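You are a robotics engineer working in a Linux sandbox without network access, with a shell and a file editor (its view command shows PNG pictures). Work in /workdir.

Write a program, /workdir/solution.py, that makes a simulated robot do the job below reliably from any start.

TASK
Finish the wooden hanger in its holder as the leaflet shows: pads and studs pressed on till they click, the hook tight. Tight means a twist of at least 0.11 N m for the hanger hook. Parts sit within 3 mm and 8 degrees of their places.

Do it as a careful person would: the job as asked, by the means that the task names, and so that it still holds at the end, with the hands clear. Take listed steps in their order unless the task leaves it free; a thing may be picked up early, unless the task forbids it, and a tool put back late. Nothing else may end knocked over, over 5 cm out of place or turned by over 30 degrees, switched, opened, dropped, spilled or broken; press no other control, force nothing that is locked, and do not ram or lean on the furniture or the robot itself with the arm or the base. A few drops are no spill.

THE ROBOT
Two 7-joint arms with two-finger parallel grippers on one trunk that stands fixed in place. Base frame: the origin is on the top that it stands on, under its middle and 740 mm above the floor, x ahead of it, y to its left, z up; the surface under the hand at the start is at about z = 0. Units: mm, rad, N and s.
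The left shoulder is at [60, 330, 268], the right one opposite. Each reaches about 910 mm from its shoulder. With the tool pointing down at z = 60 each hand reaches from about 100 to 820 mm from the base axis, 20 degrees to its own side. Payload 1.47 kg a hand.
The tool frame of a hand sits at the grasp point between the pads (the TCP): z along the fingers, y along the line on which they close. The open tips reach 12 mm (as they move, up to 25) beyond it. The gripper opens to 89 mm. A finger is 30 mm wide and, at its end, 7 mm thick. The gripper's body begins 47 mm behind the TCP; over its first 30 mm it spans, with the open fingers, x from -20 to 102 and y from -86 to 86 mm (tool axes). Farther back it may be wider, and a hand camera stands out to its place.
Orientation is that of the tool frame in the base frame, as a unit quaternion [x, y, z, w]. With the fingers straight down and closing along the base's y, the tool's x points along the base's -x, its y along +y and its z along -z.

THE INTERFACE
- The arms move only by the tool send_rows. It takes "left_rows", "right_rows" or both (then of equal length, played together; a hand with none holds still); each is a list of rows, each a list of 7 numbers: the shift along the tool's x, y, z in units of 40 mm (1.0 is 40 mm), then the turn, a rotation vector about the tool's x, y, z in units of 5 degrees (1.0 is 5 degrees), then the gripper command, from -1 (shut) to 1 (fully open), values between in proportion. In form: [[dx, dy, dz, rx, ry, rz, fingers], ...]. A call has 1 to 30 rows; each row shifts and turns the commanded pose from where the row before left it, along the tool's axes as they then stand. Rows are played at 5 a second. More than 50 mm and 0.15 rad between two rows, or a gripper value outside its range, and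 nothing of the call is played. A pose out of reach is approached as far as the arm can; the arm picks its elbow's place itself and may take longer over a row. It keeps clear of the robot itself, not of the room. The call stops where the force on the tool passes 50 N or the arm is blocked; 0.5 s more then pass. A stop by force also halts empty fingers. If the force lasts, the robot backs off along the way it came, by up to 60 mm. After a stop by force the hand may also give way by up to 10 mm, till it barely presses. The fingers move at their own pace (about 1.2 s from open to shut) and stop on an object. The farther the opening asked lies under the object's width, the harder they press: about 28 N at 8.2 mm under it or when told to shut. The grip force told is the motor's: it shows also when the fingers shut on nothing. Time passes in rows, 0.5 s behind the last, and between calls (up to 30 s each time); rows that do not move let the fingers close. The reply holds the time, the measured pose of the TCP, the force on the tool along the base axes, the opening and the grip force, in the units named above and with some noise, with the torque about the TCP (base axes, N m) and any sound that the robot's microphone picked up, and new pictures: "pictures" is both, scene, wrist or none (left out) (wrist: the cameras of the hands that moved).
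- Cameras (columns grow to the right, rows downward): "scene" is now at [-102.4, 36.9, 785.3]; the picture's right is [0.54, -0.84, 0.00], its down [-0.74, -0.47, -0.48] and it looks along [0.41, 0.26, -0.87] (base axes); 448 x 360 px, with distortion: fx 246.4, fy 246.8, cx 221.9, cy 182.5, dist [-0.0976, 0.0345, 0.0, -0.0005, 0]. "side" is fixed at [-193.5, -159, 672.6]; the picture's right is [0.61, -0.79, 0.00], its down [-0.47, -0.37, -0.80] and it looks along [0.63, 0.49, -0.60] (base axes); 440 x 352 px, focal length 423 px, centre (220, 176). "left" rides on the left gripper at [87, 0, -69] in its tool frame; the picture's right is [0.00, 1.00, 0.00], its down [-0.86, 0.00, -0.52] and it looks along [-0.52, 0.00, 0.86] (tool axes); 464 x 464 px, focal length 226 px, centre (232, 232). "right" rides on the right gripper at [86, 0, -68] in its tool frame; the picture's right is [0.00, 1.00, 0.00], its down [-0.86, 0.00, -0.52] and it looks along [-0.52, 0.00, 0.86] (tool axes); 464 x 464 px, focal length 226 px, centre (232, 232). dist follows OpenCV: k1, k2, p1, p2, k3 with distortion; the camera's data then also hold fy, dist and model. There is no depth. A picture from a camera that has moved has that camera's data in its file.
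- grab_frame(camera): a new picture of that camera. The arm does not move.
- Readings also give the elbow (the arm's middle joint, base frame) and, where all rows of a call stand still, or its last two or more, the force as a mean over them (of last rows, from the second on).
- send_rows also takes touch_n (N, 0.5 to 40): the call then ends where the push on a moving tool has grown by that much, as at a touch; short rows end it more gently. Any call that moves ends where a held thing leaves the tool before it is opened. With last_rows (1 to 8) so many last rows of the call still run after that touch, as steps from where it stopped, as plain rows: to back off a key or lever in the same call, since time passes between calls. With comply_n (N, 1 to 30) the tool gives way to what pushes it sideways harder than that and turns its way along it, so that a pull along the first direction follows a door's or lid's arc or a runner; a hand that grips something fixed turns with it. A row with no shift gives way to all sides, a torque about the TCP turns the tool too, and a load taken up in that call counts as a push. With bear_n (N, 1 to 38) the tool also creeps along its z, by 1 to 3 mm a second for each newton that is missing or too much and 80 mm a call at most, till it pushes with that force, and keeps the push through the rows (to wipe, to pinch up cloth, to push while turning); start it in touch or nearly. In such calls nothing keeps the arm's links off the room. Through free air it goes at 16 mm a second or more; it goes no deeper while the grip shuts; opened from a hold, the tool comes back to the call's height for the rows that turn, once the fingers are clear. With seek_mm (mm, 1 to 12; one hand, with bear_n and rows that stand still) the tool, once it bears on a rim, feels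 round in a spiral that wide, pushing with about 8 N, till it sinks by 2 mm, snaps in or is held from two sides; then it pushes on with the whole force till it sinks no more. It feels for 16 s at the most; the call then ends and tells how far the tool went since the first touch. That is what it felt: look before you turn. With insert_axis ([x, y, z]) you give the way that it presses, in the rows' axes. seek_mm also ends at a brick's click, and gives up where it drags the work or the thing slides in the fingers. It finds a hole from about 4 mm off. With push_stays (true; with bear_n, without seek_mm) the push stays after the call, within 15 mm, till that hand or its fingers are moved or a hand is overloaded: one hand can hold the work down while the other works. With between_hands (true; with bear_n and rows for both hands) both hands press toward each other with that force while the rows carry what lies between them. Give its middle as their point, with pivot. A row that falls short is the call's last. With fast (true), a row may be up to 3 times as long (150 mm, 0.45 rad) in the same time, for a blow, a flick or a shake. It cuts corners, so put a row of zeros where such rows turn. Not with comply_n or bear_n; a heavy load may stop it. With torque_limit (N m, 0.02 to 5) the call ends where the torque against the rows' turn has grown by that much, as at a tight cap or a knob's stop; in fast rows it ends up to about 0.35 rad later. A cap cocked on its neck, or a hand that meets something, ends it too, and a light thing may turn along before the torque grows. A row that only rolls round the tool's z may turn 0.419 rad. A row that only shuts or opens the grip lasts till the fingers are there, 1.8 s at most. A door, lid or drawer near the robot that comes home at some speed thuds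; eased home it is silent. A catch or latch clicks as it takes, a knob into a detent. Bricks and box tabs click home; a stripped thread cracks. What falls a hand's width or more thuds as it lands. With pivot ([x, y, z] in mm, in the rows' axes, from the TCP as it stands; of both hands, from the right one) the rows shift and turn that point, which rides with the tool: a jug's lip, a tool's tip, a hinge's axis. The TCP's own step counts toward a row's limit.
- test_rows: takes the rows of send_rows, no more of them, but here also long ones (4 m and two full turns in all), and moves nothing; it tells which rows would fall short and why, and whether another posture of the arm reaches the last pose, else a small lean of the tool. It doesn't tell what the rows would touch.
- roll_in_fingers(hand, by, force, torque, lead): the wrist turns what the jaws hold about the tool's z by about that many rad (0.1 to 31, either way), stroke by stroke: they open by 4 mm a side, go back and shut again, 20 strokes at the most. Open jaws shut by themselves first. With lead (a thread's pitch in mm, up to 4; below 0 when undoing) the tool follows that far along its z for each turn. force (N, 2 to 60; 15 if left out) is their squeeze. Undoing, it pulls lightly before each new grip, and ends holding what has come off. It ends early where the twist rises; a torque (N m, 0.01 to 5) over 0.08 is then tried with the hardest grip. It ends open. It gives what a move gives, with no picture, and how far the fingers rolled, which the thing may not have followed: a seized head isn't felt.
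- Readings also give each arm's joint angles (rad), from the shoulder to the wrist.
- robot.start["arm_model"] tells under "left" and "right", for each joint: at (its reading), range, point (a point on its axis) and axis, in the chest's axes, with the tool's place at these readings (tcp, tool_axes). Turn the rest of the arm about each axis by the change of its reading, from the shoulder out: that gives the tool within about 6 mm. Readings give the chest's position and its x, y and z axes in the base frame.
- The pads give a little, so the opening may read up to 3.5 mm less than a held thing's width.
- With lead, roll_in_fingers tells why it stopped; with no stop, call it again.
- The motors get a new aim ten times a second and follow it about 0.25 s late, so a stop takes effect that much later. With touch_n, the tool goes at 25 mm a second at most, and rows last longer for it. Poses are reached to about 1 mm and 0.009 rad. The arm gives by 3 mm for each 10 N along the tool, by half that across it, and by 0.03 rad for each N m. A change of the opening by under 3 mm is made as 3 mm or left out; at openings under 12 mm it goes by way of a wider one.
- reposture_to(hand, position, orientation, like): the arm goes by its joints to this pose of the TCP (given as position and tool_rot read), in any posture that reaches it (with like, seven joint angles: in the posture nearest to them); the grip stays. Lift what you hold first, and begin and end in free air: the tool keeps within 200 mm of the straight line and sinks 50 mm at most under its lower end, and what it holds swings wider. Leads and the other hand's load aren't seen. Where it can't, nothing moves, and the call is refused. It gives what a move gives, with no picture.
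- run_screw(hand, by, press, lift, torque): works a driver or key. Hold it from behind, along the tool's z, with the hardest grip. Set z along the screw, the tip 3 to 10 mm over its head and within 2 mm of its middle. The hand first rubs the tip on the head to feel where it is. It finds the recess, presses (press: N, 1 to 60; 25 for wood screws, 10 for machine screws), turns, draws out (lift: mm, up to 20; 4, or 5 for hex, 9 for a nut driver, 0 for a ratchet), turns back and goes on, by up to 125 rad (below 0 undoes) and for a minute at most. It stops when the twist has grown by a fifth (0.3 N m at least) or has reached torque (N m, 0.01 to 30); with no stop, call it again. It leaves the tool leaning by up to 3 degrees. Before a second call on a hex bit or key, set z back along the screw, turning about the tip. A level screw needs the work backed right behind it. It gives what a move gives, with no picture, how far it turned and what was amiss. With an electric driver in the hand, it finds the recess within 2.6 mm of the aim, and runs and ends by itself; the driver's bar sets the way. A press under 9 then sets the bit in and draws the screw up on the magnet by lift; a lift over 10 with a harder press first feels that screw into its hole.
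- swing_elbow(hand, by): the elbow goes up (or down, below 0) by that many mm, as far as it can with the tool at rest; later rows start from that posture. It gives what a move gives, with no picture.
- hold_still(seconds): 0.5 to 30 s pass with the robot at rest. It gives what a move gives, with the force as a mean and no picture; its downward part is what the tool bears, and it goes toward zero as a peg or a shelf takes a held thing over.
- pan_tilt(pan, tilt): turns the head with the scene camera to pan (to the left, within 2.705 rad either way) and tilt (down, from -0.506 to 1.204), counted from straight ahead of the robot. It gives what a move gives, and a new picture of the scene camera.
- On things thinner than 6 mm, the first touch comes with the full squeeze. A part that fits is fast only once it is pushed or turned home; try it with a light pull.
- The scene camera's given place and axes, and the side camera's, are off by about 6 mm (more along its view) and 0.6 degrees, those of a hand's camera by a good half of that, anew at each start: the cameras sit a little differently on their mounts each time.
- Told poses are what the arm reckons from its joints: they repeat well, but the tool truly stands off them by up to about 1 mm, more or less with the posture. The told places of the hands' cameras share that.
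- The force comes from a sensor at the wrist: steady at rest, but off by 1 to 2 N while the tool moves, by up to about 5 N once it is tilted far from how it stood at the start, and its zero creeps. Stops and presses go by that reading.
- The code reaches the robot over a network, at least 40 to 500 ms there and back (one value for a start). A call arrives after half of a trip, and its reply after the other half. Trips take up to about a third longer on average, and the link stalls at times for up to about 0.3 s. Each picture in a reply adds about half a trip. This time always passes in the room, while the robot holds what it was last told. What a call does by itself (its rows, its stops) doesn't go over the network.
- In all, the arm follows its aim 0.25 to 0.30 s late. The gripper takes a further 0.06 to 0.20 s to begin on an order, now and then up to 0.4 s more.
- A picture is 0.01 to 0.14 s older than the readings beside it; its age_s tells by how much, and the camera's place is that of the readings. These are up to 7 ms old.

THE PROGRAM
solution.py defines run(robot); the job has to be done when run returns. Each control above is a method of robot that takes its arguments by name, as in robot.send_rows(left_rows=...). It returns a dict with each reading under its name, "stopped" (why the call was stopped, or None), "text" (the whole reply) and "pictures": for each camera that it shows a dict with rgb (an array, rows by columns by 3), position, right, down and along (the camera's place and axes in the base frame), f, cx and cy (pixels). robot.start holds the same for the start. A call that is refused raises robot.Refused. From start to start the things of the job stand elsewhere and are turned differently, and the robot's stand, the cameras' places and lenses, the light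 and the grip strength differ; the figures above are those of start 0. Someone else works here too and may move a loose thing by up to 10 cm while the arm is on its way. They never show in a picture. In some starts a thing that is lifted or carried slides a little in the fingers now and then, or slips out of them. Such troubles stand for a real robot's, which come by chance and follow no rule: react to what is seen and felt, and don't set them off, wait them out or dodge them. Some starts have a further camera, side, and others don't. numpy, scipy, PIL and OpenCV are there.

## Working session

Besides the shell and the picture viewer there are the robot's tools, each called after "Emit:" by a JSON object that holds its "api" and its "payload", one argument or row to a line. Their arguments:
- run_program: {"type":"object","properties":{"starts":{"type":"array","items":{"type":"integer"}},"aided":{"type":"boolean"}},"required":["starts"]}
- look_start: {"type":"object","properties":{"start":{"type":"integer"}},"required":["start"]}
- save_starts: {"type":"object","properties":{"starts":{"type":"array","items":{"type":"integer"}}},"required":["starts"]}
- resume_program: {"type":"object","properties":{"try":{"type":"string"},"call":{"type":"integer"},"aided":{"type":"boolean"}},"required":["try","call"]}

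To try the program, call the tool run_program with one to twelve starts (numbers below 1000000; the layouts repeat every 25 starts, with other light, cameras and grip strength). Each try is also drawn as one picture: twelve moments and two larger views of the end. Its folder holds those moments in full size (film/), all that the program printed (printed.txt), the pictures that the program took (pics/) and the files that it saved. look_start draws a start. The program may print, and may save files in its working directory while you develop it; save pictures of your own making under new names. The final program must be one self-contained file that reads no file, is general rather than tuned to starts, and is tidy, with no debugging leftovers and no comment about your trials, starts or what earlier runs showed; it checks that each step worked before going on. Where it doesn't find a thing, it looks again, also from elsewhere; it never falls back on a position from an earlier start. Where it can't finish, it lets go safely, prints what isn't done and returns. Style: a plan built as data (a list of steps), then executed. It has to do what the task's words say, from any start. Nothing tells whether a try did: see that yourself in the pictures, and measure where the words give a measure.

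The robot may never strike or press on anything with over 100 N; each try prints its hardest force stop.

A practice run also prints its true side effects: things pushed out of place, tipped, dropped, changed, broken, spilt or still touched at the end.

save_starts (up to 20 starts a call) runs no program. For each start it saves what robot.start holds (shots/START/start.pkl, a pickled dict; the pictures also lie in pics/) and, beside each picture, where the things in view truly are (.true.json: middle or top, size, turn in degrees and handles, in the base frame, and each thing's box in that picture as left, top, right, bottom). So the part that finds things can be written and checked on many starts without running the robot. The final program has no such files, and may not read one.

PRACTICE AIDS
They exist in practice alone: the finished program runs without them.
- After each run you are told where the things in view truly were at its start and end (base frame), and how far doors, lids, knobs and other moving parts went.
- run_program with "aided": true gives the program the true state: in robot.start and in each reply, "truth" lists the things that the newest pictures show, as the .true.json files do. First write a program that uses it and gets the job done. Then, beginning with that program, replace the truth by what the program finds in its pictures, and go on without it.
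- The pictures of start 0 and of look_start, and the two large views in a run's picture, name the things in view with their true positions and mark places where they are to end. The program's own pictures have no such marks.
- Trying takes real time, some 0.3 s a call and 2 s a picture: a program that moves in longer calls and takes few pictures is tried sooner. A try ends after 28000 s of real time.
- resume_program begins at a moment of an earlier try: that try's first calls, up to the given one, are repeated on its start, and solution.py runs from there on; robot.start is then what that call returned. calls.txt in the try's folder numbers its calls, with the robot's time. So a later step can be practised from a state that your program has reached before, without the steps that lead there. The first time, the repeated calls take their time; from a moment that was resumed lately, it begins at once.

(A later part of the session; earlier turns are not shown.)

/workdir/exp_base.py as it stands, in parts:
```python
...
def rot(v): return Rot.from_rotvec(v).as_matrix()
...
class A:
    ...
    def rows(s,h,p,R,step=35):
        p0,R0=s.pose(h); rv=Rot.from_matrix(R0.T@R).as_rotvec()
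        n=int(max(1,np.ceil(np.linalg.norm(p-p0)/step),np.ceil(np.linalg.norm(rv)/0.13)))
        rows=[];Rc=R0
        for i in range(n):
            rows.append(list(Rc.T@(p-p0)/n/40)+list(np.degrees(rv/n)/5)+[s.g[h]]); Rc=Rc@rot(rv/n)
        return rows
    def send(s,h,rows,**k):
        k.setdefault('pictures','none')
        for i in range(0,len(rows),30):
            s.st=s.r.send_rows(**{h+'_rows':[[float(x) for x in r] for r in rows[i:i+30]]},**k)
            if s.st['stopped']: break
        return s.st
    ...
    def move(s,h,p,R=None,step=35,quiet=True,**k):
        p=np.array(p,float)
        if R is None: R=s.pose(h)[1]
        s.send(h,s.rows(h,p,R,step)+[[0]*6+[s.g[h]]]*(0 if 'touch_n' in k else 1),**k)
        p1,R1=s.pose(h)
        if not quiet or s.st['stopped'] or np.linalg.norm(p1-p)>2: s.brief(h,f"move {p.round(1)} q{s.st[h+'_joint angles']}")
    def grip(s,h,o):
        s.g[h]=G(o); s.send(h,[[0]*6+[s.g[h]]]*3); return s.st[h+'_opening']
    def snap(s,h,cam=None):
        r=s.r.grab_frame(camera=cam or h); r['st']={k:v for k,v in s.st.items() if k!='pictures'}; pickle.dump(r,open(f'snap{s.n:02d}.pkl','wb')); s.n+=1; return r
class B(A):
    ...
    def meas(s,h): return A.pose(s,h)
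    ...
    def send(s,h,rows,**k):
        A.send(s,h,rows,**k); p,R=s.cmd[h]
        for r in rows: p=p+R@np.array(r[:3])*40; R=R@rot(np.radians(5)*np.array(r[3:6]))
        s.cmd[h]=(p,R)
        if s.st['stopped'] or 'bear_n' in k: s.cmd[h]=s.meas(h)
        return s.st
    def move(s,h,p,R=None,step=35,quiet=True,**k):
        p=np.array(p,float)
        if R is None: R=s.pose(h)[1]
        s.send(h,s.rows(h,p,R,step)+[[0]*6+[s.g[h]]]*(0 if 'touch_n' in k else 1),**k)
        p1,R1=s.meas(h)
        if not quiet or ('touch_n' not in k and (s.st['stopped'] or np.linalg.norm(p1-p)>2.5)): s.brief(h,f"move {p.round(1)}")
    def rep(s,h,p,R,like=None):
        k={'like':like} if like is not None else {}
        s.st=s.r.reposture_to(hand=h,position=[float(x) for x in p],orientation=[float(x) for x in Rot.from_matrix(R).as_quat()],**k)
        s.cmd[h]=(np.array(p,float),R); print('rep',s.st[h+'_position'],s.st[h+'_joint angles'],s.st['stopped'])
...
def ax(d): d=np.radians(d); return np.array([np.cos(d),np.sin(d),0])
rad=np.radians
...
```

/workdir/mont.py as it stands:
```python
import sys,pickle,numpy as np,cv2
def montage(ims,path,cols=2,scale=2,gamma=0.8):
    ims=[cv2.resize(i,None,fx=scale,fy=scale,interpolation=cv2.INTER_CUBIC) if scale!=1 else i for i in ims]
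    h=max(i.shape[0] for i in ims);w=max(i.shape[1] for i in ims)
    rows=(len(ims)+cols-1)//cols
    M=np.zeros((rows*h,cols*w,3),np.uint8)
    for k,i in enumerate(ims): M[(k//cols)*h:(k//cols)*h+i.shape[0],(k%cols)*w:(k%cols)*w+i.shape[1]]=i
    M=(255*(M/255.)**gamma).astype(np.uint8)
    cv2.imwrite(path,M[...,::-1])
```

View /workdir/v/lay.png

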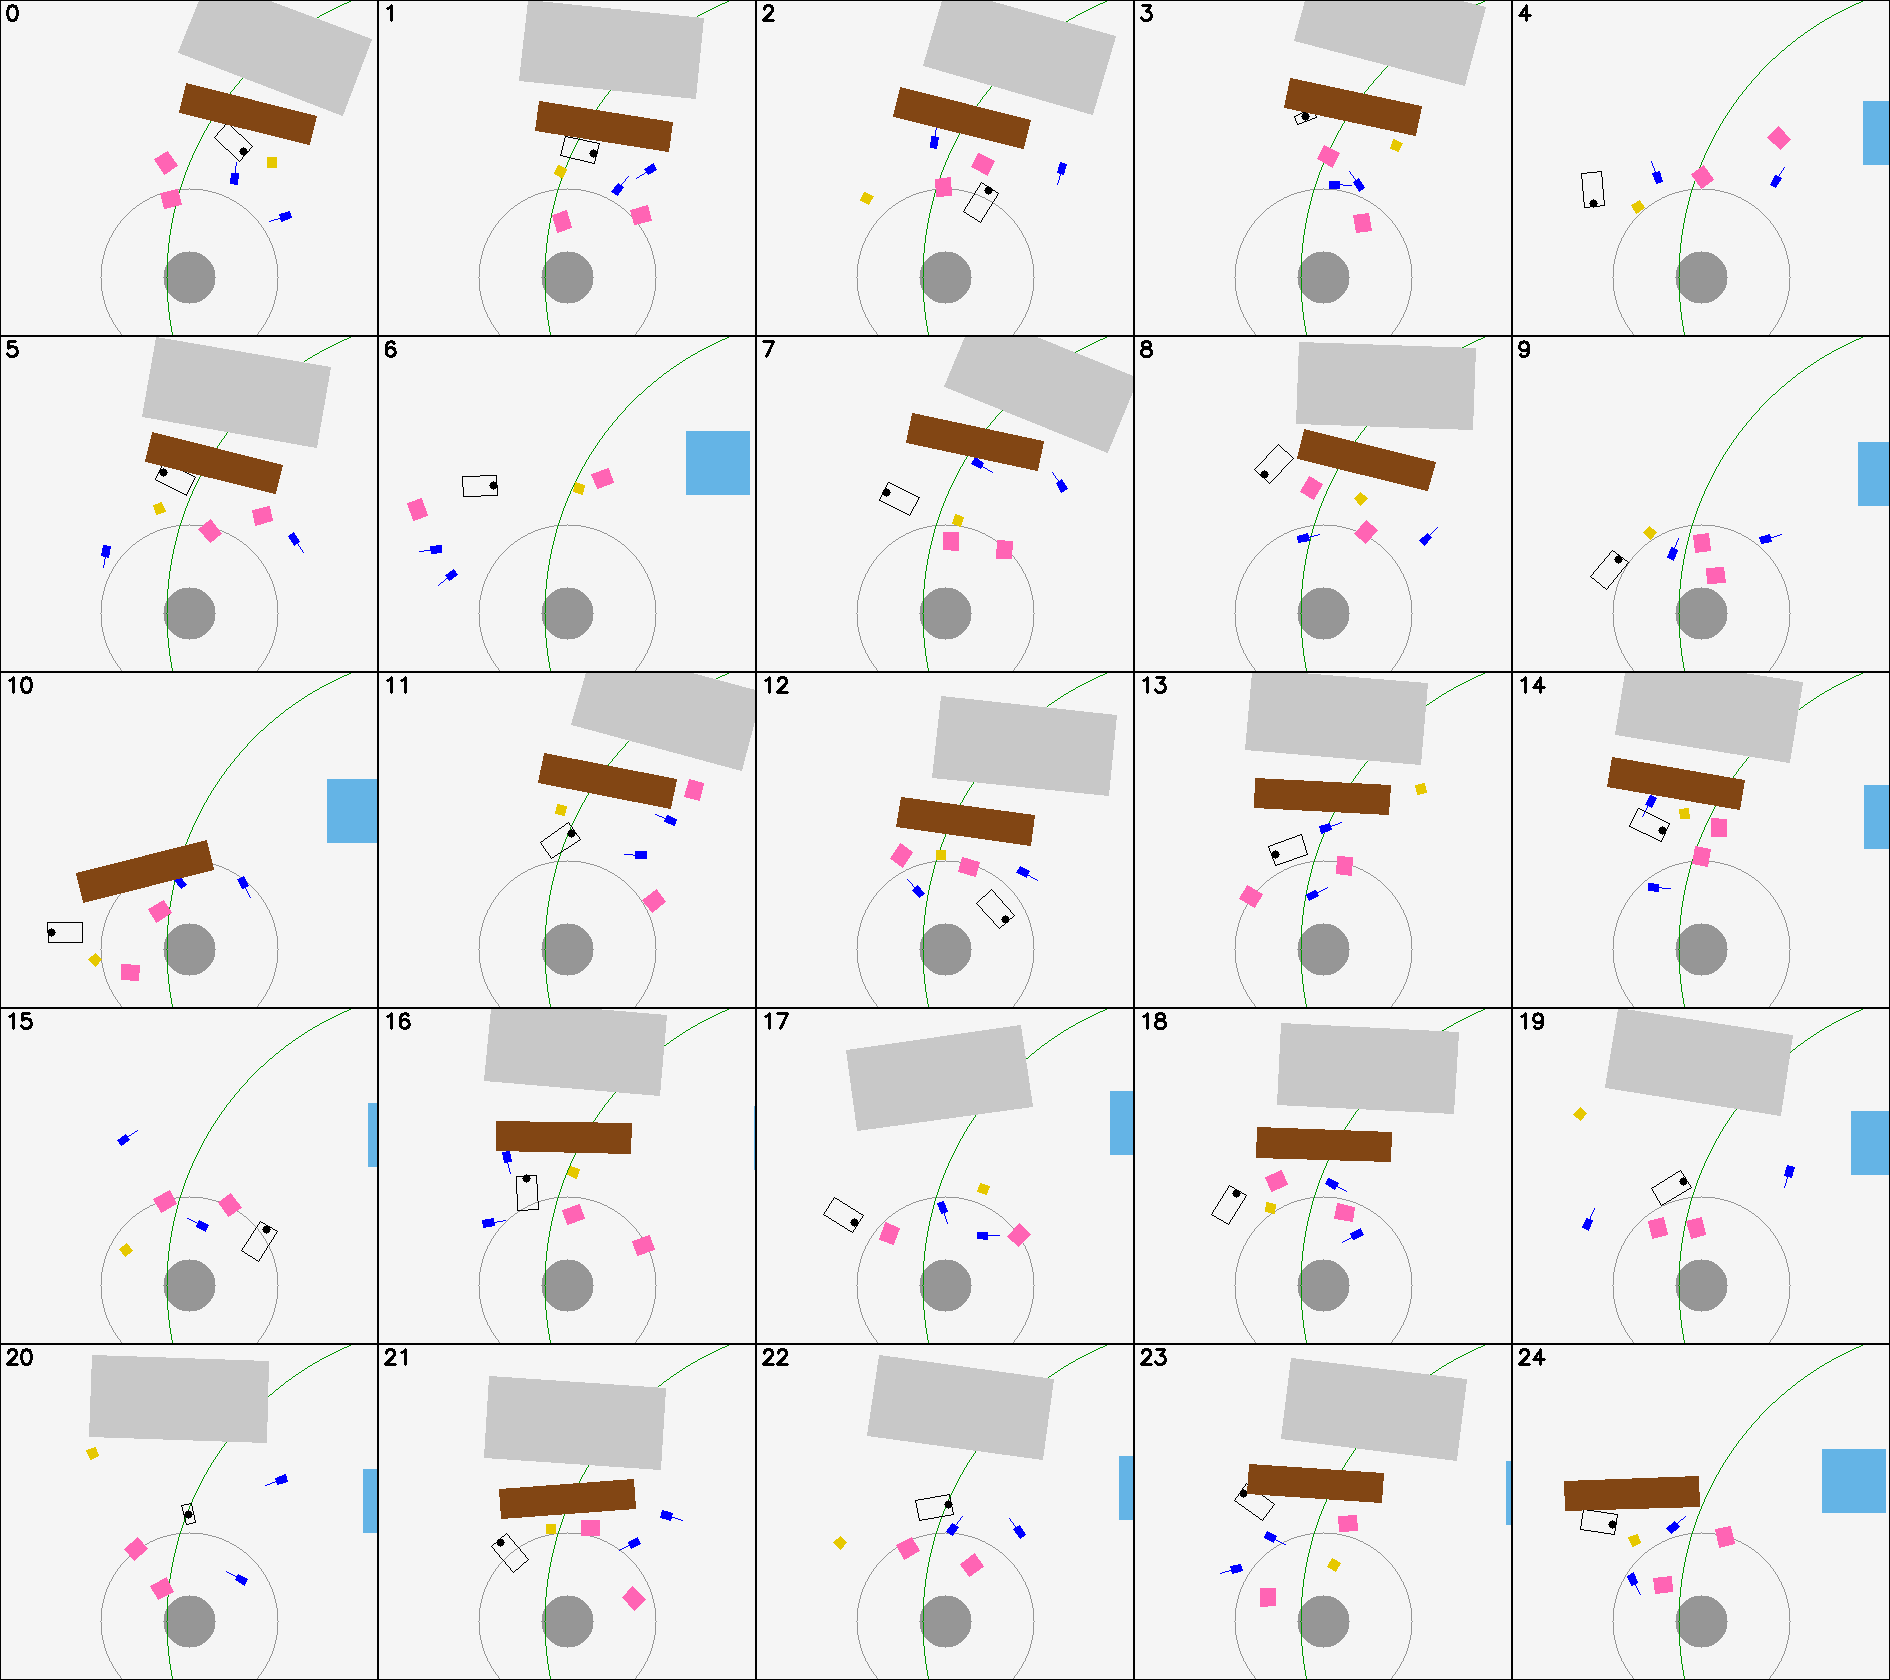

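```bash
mkdir -p /workdir/src && cd /workdir && cat > src/00_head.py <<'E'
"""Finishes the wooden hanger: studs, pads, size ring and hook, in the leaflet's order.

Lengths are in mm, angles in rad, forces in N. A pose is a 4 x 4 matrix in the base frame.
"""
import itertools
from dataclasses import dataclass, field

import cv2
import numpy as np
from scipy import ndimage
from scipy.spatial import ConvexHull
from scipy.spatial.transform import Rotation

DEG = np.pi / 180
UP = np.array([0.0, 0.0, 1.0])


class Trouble(Exception):
    """Something did not work out; the step may be tried afresh."""


# ---------------------------------------------------------------- poses

def pose(place=(0, 0, 0), turn=(0, 0, 0)):
    """Pose from a place and a rotation vector."""
    result = np.eye(4)
    result[:3, :3] = cv2.Rodrigues(np.array(turn, float))[0]
    result[:3, 3] = place
    return result


def flat_pose(x, y, yaw):
    return pose((x, y, 0), (0, 0, yaw))


def moved(frame, shift):
    """The pose, or the poses, shifted along the base axes."""
    result = np.array(frame, float)
    result[..., :3, 3] += shift
    return result


def apply(frame, points):
    return np.asarray(points, float) @ np.swapaxes(frame[..., :3, :3], -1, -2) + frame[..., None, :3, 3]


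def inverse(frame):
    return np.linalg.inv(frame)


def unit(vector):
    return vector / np.maximum(np.linalg.norm(vector, axis=-1, keepdims=True), 1e-9)


def heading(yaw):
    return np.array([np.cos(yaw), np.sin(yaw), 0.0])


def azimuth(vector):
    return np.arctan2(vector[1], vector[0])


def wrap(angle):
    return (angle + np.pi) % (2 * np.pi) - np.pi


def turn_between(first, second):
    """Rotation vector from one pose to another, in the axes of the first."""
    return Rotation.from_matrix(np.swapaxes(first[..., :3, :3], -1, -2) @ second[..., :3, :3]).as_rotvec()


def tool_pose(place, yaw, pitch=0.0):
    """Fingers down, the camera's side toward yaw; pitch leans the wrist toward the camera's side."""
    return pose(place, (0, 0, yaw)) @ pose(turn=(np.pi, 0, 0)) @ pose(turn=(0, -pitch, 0))

E
cat > kin0.py <<'E'
class Chain:
    """Forward and inverse kinematics of one arm, for many postures at once."""

    def __init__(self, model, chest):
        self.rest = np.array(model["at"])
        self.low, self.high = np.array(model["range"]).T
        self.points = apply(chest, model["point"])
        self.axes = unit(np.array(model["axis"]) @ chest[:3, :3].T)
        tool = pose(model["tcp"])
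        tool[:3, :3] = Rotation.from_matrix(np.array(model["tool_axes"]).T).as_matrix()
        self.tool = chest @ tool
        self.twists = np.zeros((7, 4, 4))
        for twist, axis, point in zip(self.twists, self.axes, self.points):
            twist[:3, :3] = np.cross(np.eye(3), axis)
            twist[:3, 3] = -twist[:3, :3] @ point

    def forward(self, angles):
        """Tool poses, and a point on each joint's axis with its direction."""
        frame = np.eye(4)
        points, axes = [], []
        for change, twist, point, axis in zip((angles - self.rest).T, self.twists, self.points, self.axes):
            change = change[:, None, None]
            frame = frame @ (np.eye(4) + np.sin(change) * twist + (1 - np.cos(change)) * (twist @ twist))
            points.append(frame[:, :3, :3] @ point + frame[:, :3, 3])
            axes.append(frame[:, :3, :3] @ axis)
        return frame @ self.tool, np.stack(points, 1), np.stack(axes, 1)

    def solve(self, goals, angles, rounds):
        """Postures near the given ones that reach the goals, and how far they miss."""
        for _ in range(rounds):
            tools, points, axes = self.forward(angles)
            turn = Rotation.from_matrix(goals[..., :3, :3] @ np.swapaxes(tools[:, :3, :3], 1, 2)).as_rotvec()
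            error = np.hstack([(goals[..., :3, 3] - tools[:, :3, 3]) / 250, turn])
            slope = np.concatenate([np.cross(axes, tools[:, None, :3, 3] - points) / 250, axes], 2)
            step = (slope @ np.linalg.solve(np.swapaxes(slope, 1, 2) @ slope + 1e-3 * np.eye(6), error[..., None]))[..., 0]
            step /= np.maximum(1, np.abs(step).max(1, keepdims=True) / 0.5)
            angles = np.clip(angles + step, self.low + 0.1, self.high - 0.1)
        return angles, 250 * np.linalg.norm(error, axis=1)
E
cat > t.py <<'E'
exec(open('src/00_head.py').read()); exec(open('kin0.py').read())
import pickle,glob,time
np.set_printoptions(suppress=True,linewidth=200,precision=2)
for s in (0,10,9,6):
    st=pickle.load(open(f'shots/{s}/start.pkl','rb'))
    ch=pose(st['chest position']); ch[:3,:3]=np.array(st['chest axes']).T
    c=Chain(st['arm_model']['left'],ch)
    T,P,A=c.forward(np.zeros((1,7))); print(st['left_joint angles'],st['right_joint angles']); print(T[0,:3].T.ravel())
print(P[0],A[0])
for f in sorted(glob.glob('runs/011*/snap*.pkl')):
    s=pickle.load(open(f,'rb'))['st']; T,P,A=c.forward(np.array([s['left_joint angles']])); print(s['left_joint angles'],T[0,:3,3]-s['left_position'],P[0,3]-s['left_elbow'])
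t=time.time(); q,e=c.solve(tool_pose((300,300,20),0),np.random.uniform(-2,2,(1000,7)),30); print(time.time()-t,(e<1).mean())
E
python3 t.py
```

```text
[-1.082, -0.333, 0.574, 1.869, 0.18, 1.557, 2.606] [0.721, 0.047, 0.117, 1.686, -0.003, 1.412, -2.302]
[  -1.     -0.     -0.      0.     -1.     -0.     -0.     -0.      1.    -40.95  330.13 1150.42]
[-1.58, -0.267, 0.026, 2.068, 0.007, 1.34, 1.587] [0.805, 0.115, 0.077, 1.543, -0.009, 1.484, -2.26]
[  -1.      0.     -0.     -0.     -1.     -0.     -0.     -0.      1.    -40.89  329.86 1150.36]
[-1.524, -0.267, -0.023, 2.04, -0.005, 1.368, 1.597] [1.08, -0.588, -0.812, 2.098, -0.419, 1.482, -2.742]
[  -1.     -0.      0.      0.     -1.     -0.      0.     -0.      1.    -40.84  330.2  1150.46]
[-1.51, -0.265, -0.033, 1.998, -0.009, 1.408, 1.6] [0.78, 0.066, 0.073, 1.689, -0.002, 1.388, -2.288]
[  -1.      0.     -0.     -0.     -1.      0.     -0.      0.      1.    -40.67  330.17 1150.24]
[[  60.33  330.18  268.  ]
 [  60.33  330.18  268.  ]
 [  60.38  330.14  561.03]
 [ 112.81  330.11  560.99]
 [  35.31  330.18  903.49]
 [  35.31  330.18  903.49]
 [ -40.68  330.26 1000.44]] [[ 0.  0. -1.]
 [ 0.  1.  0.]
 [-0.  0. -1.]
 [ 0.  1.  0.]
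 [-0. -0. -1.]
 [ 0.  1. -0.]
 [ 0. -0. -1.]]
[0.377, -1.344, -0.871, 1.911, -1.061, 2.112, -2.197] [0.2  0.26 0.1 ] [ 0.88 -0.16 -0.26]
[-1.576, -0.265, 0.003, 2.023, 0.002, 1.388, 1.044] [ 0.18  0.11 -0.27] [ 0.56 -0.01 -0.49]
[-1.426, -0.271, 0.176, 2.023, 0.049, 1.389, 1.351] [ 0.59 -0.05 -0.07] [ 0.31 -0.41  0.13]
[-0.281, -0.346, -0.641, 2.019, -0.208, 1.408, 0.19] [0.18 0.32 0.12] [ 0.42 -0.28  0.  ]
[-0.052, -0.295, -0.403, 2.025, -0.115, 1.391, 0.103] [ 0.6  -0.49  0.14] [ 0.44 -0.44  0.48]
[-0.489, -0.789, -0.024, 2.395, -0.016, 1.536, 0.014] [ 0.09 -0.04  0.11] [ 0.9   0.11 -0.14]
[0.01, -0.269, 0.145, 2.023, 0.035, 1.386, -0.031] [ 0.43 -0.54 -0.11] [ 0.45 -0.15  0.26]
[0.335, -0.305, 0.457, 2.025, 0.136, 1.393, -0.122] [-0.13 -0.12 -0.  ] [ 0.04  0.66 -0.29]
[-0.949, -0.819, 0.614, 2.267, 0.436, 1.592, 1.428] [ 0.28 -0.31  0.18] [0.35 0.44 0.44]
[-1.665, -1.337, 0.731, 2.19, 0.822, 2.042, 2.136] [0.61 0.03 0.31] [ 0.06 -0.2   0.09]
0.13203048706054688 0.259
```

```bash
cd /workdir && cat > e6.py <<'E'
def run(robot):
    a=B(robot); h='left'
    a.move('right',[380,-200,330.]); a.move('right',[340,-400,330.])
    c=robot.start['pictures']['side']; al,dn,ri=unit(c['along']),unit(c['down']),unit(c['right'])
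    mid=c['position']+470*al
    for x,o in [(ri,89),(ri,16),(-al,16),(-al,45),(-al,89),(al,89),(al,16),(-ri,16)]:
        R=Rot.from_matrix(np.c_[x,np.cross(dn,x),dn]).as_matrix()
        try: a.rep(h,mid+dn*100,R)
        except robot.Refused as e: print('refused',e); continue
        a.grip(h,o); a.send(h,[[0]*6+[a.g[h]]]*3); a.snap(h,'side')
    a.rep(h,[330,130,330],tool(rad(-36)),like=[0.6,-0.5,0,2.3,0,1.3,0]); a.snap(h,'side')
    a.rep(h,[360,330,330],tool(0),like=[0,-0.5,0,2.3,0,1.3,0]); a.snap(h,'side')
    log=[]
    def go(p,R):
        p=np.array(p,float); rows=a.rows(h,p,R)
        for i in range(0,len(rows),3):
            a.send(h,rows[i:i+3]); log.append((a.st['left_joint angles'],a.cmd[h],a.meas(h)))
    go([330,60,200],tool(0)); go([250,40,80],tool(rad(90))); go([250,40,80],tool(rad(90),rad(-60))); a.snap(h,'side'); go([250,40,80],tool(rad(90),rad(30)))
    go([250,40,80],tool(rad(0),rad(-60))); a.snap(h,'side'); go([250,40,80],tool(rad(0),rad(30))); go([250,0,80],tool(rad(-90),rad(-60))); a.snap(h,'side'); go([250,40,80],tool(rad(-90),rad(30))); go([150,200,80],tool(rad(-60),rad(35))); a.snap(h,'side')
    go([250,40,200],tool(0))
    pickle.dump(log,open('log.pkl','wb'))
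    a.rep(h,[360,330,330],tool(0),like=[0,-0.5,0,2.3,0,1.3,0])
    rng=np.random.default_rng(0); out=[]
    p0,R0=a.pose(h)
    for i in range(400):
        p=np.array([60,330,rng.choice([25,25,120])])+rng.uniform(90,260)*ax(rng.uniform(-60,60))
        az=rng.uniform(-100,100); R=rot(np.cross(Z,ax(az))*rad(rng.uniform(0,62)))@tool(rng.uniform(-3,3))
        row=list(R0.T@(p-p0)/40)+list(np.degrees(Rot.from_matrix(R0.T@R).as_rotvec())/5)+[-0.2]
        try: r=robot.test_rows(left_rows=[[float(x) for x in row]])
        except robot.Refused as e: print(e); continue
        out.append((p,R,{k:v for k,v in r.items() if k not in('pictures','truth')}))
    pickle.dump(out,open('feas.pkl','wb'))
E
cat exp_base.py e6.py > solution.py
```

```text
(no output)
```

Emit:
{"api": "run_program", "payload": {
  "starts": [0]
}}

```text
start 0: the program ran to its end; ended at 158 s after 487 calls; force stops 0; side effects: none; picture: runs/012_start0/film.png
truly, at the start (base frame, mm): size ring middle [333.0, 132.0, 8.0], turned -180.0 degrees; shoulder pad middle [246.0, 373.0, 15.0], turned -76.0 degrees; strap stud middle [205.0, 100.0, 8.0], turned 107.0 degrees; shoulder pad middle [333.0, 385.0, 15.0], turned -147.0 degrees; strap stud middle [294.0, 221.0, 8.0], turned -5.0 degrees; hanger hook middle [382.0, 224.0, 7.0], turned 137.0 degrees; small wooden hanger middle [448.0, 189.0, 75.0], turned -104.0 degrees; hanger leaflet middle [611.0, 125.0, 133.0], turned -111.0 degrees
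truly, at the end (base frame, mm): size ring middle [333.0, 132.0, 8.0], turned -180.0 degrees; shoulder pad middle [246.0, 373.0, 15.0], turned -76.0 degrees; strap stud middle [205.0, 100.0, 8.0], turned 107.0 degrees; shoulder pad middle [333.0, 385.0, 15.0], turned -147.0 degrees; strap stud middle [294.0, 221.0, 8.0], turned -5.0 degrees; hanger hook middle [382.0, 224.0, 7.0], turned 137.0 degrees; small blue t-shirt middle [330.0, -326.0, 24.0], its own corners (two of the hem, then the upper outer ends) [[319.0, -301.0, 2.0], [289.0, -247.0, 3.0], [311.0, -244.0, 4.0], [374.0, -383.0, 1.0]], the middle of its top edge [366.0, -212.0, 2.0], 26% lying open; small wooden hanger middle [448.0, 189.0, 75.0], turned -104.0 degrees; hanger leaflet middle [611.0, 125.0, 133.0], turned -111.0 degrees; folded orange t-shirt middle [221.0, -651.0, 30.0], turned -103.0 degrees; folded white t-shirt middle [226.0, -659.0, 10.0], turned -105.0 degrees
rep [56.6, 35.4, 310.9] [1.068, -0.881, 0.031, 2.639, 0.682, 1.319, 0.023] None
rep [57.1, 35.3, 310.9] [1.066, -0.88, 0.031, 2.637, 0.682, 1.319, 0.023] None
rep [56.6, 35.1, 310.9] [1.934, -1.093, -0.56, 2.686, 0.012, 1.066, -0.941] None
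rep [56.7, 35.1, 311.1] [1.93, -1.093, -0.559, 2.686, 0.014, 1.066, -0.939] None
rep [56.7, 35.1, 311.1] [1.93, -1.093, -0.559, 2.686, 0.014, 1.066, -0.939] None
rep [56.5, 34.5, 311.3] [0.436, -0.984, 0.405, 2.587, 0.955, 1.672, 1.316] None
rep [56.5, 34.5, 311.2] [0.436, -0.984, 0.405, 2.587, 0.955, 1.672, 1.318] None
rep [56.5, 34.5, 311.1] [-0.443, -1.456, 0.606, 2.505, 1.218, 2.452, 2.517] None
rep [330.3, 129.8, 330.1] [0.651, -0.489, -0.01, 2.21, -0.007, 1.415, 0.016] None
rep [359.6, 330.4, 330.3] [0.002, -0.611, -0.002, 2.293, -0.002, 1.461, 0.0] None
rep [360.4, 329.6, 330.2] [0.002, -0.611, 0.003, 2.293, -0.003, 1.457, 0.005] None
```

```bash
cd /workdir && cat > t.py <<'E'
exec(open('src/00_head.py').read())
import pickle,glob
from mont import *
I=[];J=[]
for i,f in enumerate(sorted(glob.glob('runs/012*/snap*.pkl'))):
    s=pickle.load(open(f,'rb')); p=s['pictures']['side']; st=s['st']
    if i>=8: J.append(p['rgb']); continue
    T=pose(st['left_position']); T[:3,:3]=Rotation.from_quat(st['left_tool_rot']).as_matrix()
    C=np.c_[p['right'],p['down'],p['along']]
    S=1.6
    a,b=np.meshgrid(np.arange(-140,140,1/S),np.arange(-290,40,1/S))
    P=T[:3,3]+a[...,None]*C[:,0]+b[...,None]*C[:,1]
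    v=(P-p['position'])@C; im=cv2.remap(p['rgb'],(v[...,0]/v[...,2]*p['f']+p['cx']-.5).astype('f4'),(v[...,1]/v[...,2]*p['f']+p['cy']-.5).astype('f4'),cv2.INTER_CUBIC)
    for x in range(-120,140,20):
        for z in range(-280,40,20): cv2.circle(im,(int((x+140)*S),int((z+290)*S)),2 if x%100==0 and z%100==0 else 1,(255,0,0) if x%100==0 or z%100==0 else (0,255,0),-1)
    I.append(im)
montage(I,'v/a.png',4,1); montage(J,'v/b.png',3,1.2)
E
python3 t.py
```

```text
(no output)
```

View /workdir/v/a.png

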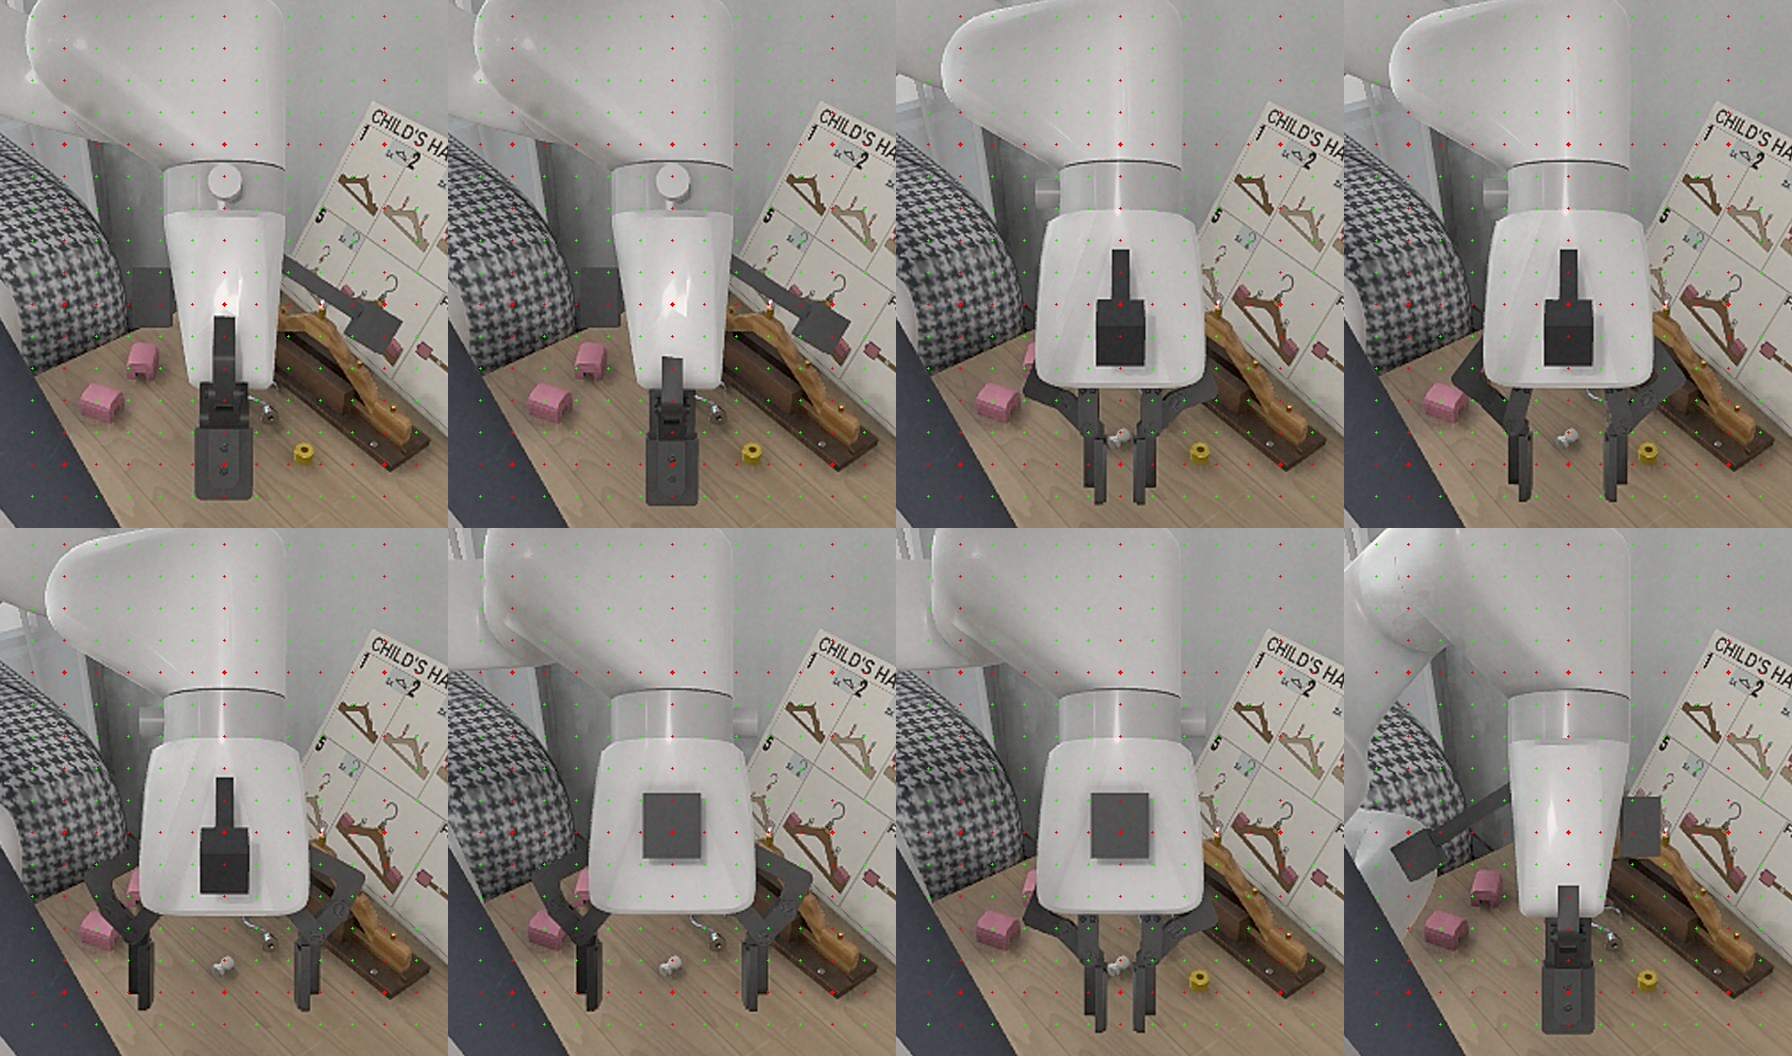

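View /workdir/v/b.png

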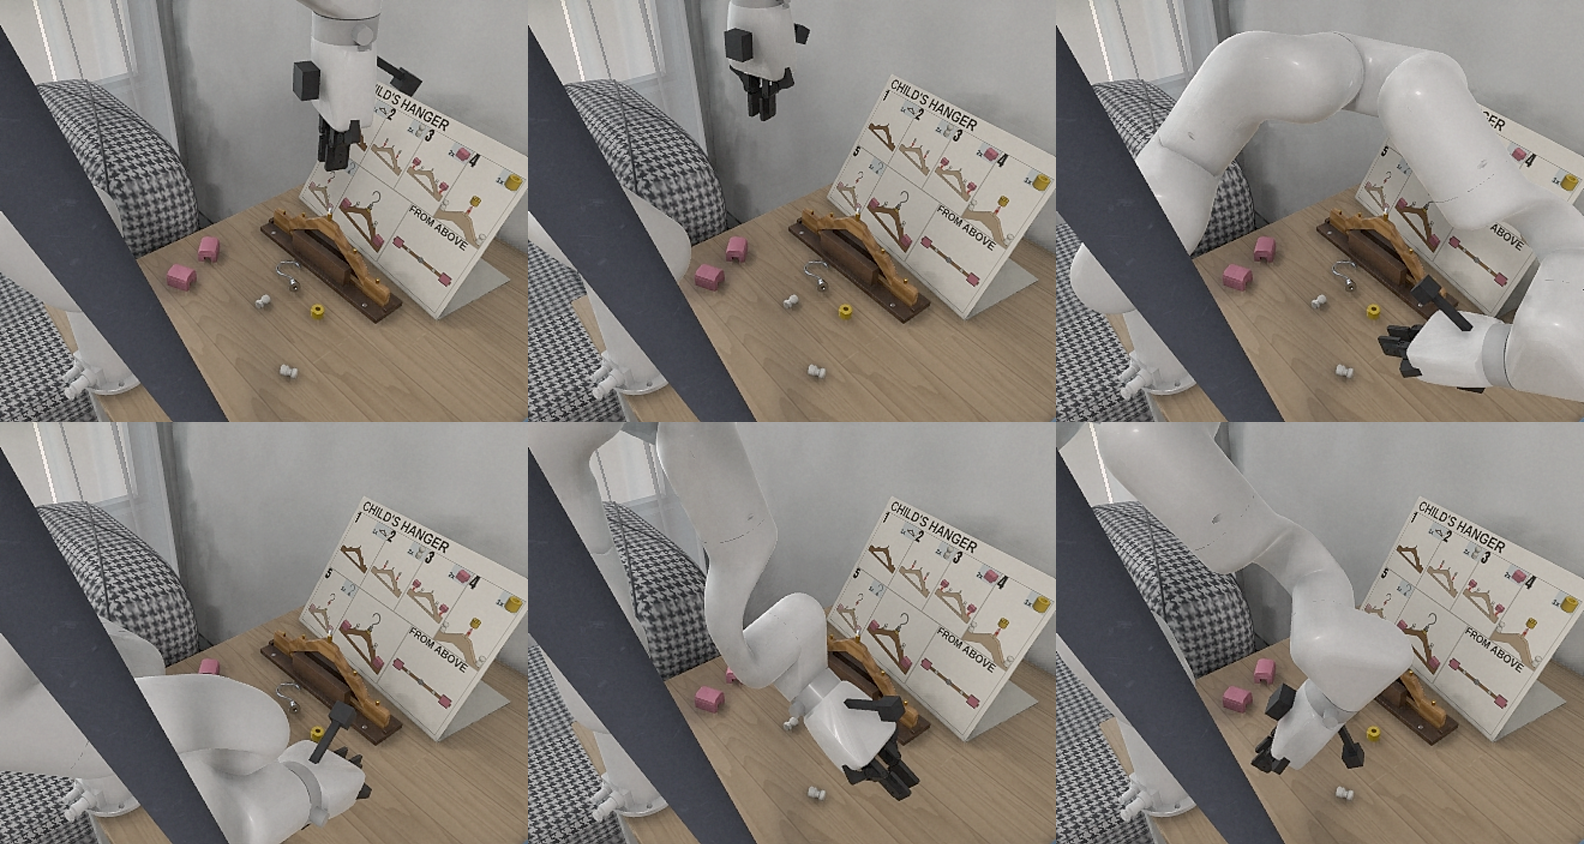

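```bash
cd /workdir
cat > t.py <<'E'
exec(open('src/00_head.py').read()); exec(open('kin0.py').read())
import pickle,glob,time,collections,re
np.set_printoptions(suppress=True,linewidth=200,precision=2)
st=pickle.load(open(f'shots/0/start.pkl','rb'))
ch=pose(st['chest position']); c=Chain(st['arm_model']['left'],ch)
log=pickle.load(open('runs/012_start0/log.pkl','rb'))
q=np.array([log[0][0]])
for k,(qq,cmd,me) in enumerate(log):
    T=pose(me[0]);T[:3,:3]=me[1]
    q,e=c.solve(T,q,8)
    if k%3==0: print(me[0],np.array(qq),q[0]-qq,round(np.linalg.norm(cmd[0]-me[0]),1))
F=pickle.load(open('runs/012_start0/feas.pkl','rb'))
print(F[0][2].keys()); print(F[1][2])
for k,v in collections.Counter(re.sub(r'-?[\d.]+','#',f[2]['text'])[:230] for f in F).most_common(12): print(v,k)
E
python3 t.py
```

```text
[349.7 239.3 286. ] [ 0.08 -0.61  0.18  2.41  0.1   1.34  0.2 ] [ 0.  0. -0. -0.  0.  0.  0.] 1.0
[312.5  55.9 172.3] [ 0.16 -0.32  0.64  2.47  0.24  0.94  1.  ] [-0.01 -0.    0.01 -0.    0.01  0.   -0.  ] 1.1
[256.4  41.3  90.1] [ 0.02 -0.26  0.98  2.64  0.35  0.68  2.16] [-0.01 -0.01  0.02  0.    0.01  0.   -0.01] 0.9
[251.4  40.6  81.2] [ 0.53  0.43  0.68  2.08 -0.47  1.46  3.06] [-0.08  0.03  0.09 -0.   -0.03  0.02 -0.1 ] 1.9
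[250.   40.2  80.7] [ 0.61  0.06  0.46  2.42 -0.22  0.97  2.8 ] [-0.01 -0.    0.01 -0.   -0.   -0.   -0.  ] 0.7
[250.1  39.3  80.7] [ 1.01 -0.23 -0.    2.86  1.35  0.28  1.3 ] [ 0.08  0.   -0.07  0.   -0.01 -0.02  0.01] 1.0
[250.4  40.3  81. ] [ 0.14 -0.41  1.09  2.86 -0.21  0.3   2.21] [ 0.07  0.05 -0.12 -0.01 -0.19  0.02  0.14] 1.1
[250.5  39.7  80.9] [-0.04 -0.85  1.68  2.83 -0.61  0.36  2.23] [-0.04  0.18 -0.03 -0.04 -0.32  0.13  0.22] 1.1
[250.2  39.4  81. ] [ 0.53 -0.13  0.46  2.65  0.15  0.64  0.86] [ 0.19  0.01 -0.19 -0.   -0.05 -0.    0.03] 1.2
[249.9  33.1  80.6] [ 0.47 -0.03  0.38  2.54  0.44  0.81  0.25] [ 0.25  0.   -0.25 -0.   -0.01 -0.    0.01] 0.6
[250.6  11.7  80.7] [ 0.74 -0.16  0.28  2.79  1.89  0.35 -1.83] [ 0.32  0.01 -0.33 -0.01  0.01 -0.05 -0.03] 0.9
[250.    9.5  81.1] [ 0.69 -0.16  0.3   2.79  1.82  0.41 -2.29] [ 0.37  0.01 -0.36 -0.01  0.   -0.05 -0.02] 1.1
[250.1  37.   80.4] [ 0.41  0.16  0.69  2.33 -0.31  1.08 -0.25] [ 0.29 -0.03 -0.29  0.    0.05 -0.01 -0.04] 0.4
[150.2 200.8  79.8] [ 0.41 -0.3   0.62  2.79  0.12  1.22 -0.17] [ 0.24  0.04 -0.25  0.   -0.07 -0.01  0.07] 0.8
[240.   55.5 189.2] [ 0.27 -0.5   0.65  2.52  0.35  1.12  0.58] [ 0.24  0.06 -0.22  0.01 -0.12 -0.03  0.11] 1.3
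dict_keys(['stopped', 'text', 'left hand would fall short'])
{'stopped': None, 'text': 'every row is in reach', 'every row is in reach': ''}
300 every row is in reach
29 left hand would fall short: row # (row #: the arm would meet the robot's body; short by # mm and # rad; no clear posture reaches the last pose from here; it does with the tool turned by [#, #, #] rad about the base axes)
20 left hand would fall short: row # (row #: the arm would meet the robot's body; short by # mm and # rad; no clear posture reaches the last pose from here)
19 left hand would fall short: row # (row #: joint #, # at its end (# is at the shoulder); short by # mm and # rad; no clear posture reaches the last pose from here; it does with the tool turned by [#, #, #] rad about the base axes)
11 left hand would fall short: row # (row #: the arm would meet the robot's body; short by # mm and # rad; another posture of the arm reaches the last pose)
8 left hand would fall short: row # (row #: joint #, # at its end (# is at the shoulder); short by # mm and # rad; no clear posture reaches the last pose from here)
6 left hand would fall short: row # (row #: joint # at its end (# is at the shoulder); short by # mm and # rad; another posture of the arm reaches the last pose)
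6 left hand would fall short: row # (row #: joint #, # at its end (# is at the shoulder); short by # mm and # rad; another posture of the arm reaches the last pose)
1 left hand would fall short: row # (row #: joint # at its end (# is at the shoulder); short by # mm and # rad; no clear posture reaches the last pose from here; it does with the tool turned by [#, #, #] rad about the base axes)
```

```bash
cd /workdir && cat > t.py <<'E'
exec(open('src/00_head.py').read()); exec(open('kin0.py').read())
import pickle,glob,time,collections,re
np.set_printoptions(suppress=True,linewidth=200,precision=2)
st=pickle.load(open(f'shots/0/start.pkl','rb'))
ch=pose(st['chest position']); c=Chain(st['arm_model']['left'],ch)
F=pickle.load(open('runs/012_start0/feas.pkl','rb'))
T=np.array([np.r_[np.c_[R,p],[[0,0,0,1]]] for p,R,_ in F]); T0=tool_pose((360,330,330),0)
q=np.tile([0,-.611,0,2.293,0,1.457,0],(len(F),1))
rv=turn_between(T0,T); worst=0
for t in np.linspace(0,1,25):
    G=T.copy(); G[:,:3,:3]=T0[:3,:3]@Rotation.from_rotvec(rv*t).as_matrix(); G[:,:3,3]=T0[:3,3]*(1-t)+t*T[:,:3,3]
    q,e=c.solve(G,q,8); worst=np.maximum(worst,e)
_,P,A=c.forward(q)
lab=np.array([0 if 'every' in f[2]['text'] else (1 if 'body' in f[2]['text'] else 3)+('no clear' in f[2]['text']) for f in F])
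def rmin(pts): 
    W=apply(T,pts); return np.hypot(W[...,0]-60,W[...,1]-330).min(1)
box=lambda x,y,z:list(itertools.product(np.linspace(*x,4),np.linspace(*y,4),np.linspace(*z,4)))
f=rmin(box((-16,16),(-30,30),(-20,24))); b=rmin(box((-33,33),(-52,52),(-158,-47))); k=rmin(box((-7,7),(-68,68),(-60,-40))); cam=rmin(box((76,112),(-12,12),(-100,-69)))
w=np.hypot(P[:,5,0]-60,P[:,5,1]-330); w7=rmin([[0,0,-247]])
print('miss',[(l,(worst[lab==l]>3).sum(),(lab==l).sum()) for l in range(5)])
m=np.minimum.reduce([f,b,k,cam])
import matplotlib; matplotlib.use('Agg'); import matplotlib.pyplot as plt
fig,ax=plt.subplots(1,2,figsize=(16,8)); ok=worst<3
for l,col in enumerate('gmrcb'):
    s=(lab==l)&ok; ax[0].scatter(m[s],w[s],c=col,s=14); s=s&(m>75); ax[1].scatter(w[s],P[s,5,2],c=col,s=14)
ax[0].set_xlim(0,160);ax[0].set_ylim(0,300);ax[1].set_xlim(0,260)
plt.savefig('v/a.png',dpi=70)
E
python3 t.py
```

```text
miss [(0, np.int64(71), np.int64(300)), (1, np.int64(9), np.int64(11)), (2, np.int64(41), np.int64(49)), (3, np.int64(12), np.int64(12)), (4, np.int64(28), np.int64(28))]Traceback (most recent call last):
  File "/workdir/t.py", line 22, in <module>
    import matplotlib; matplotlib.use('Agg'); import matplotlib.pyplot as plt
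    ^^^^^^^^^^^^^^^^^
ModuleNotFoundError: No module named 'matplotlib'
```

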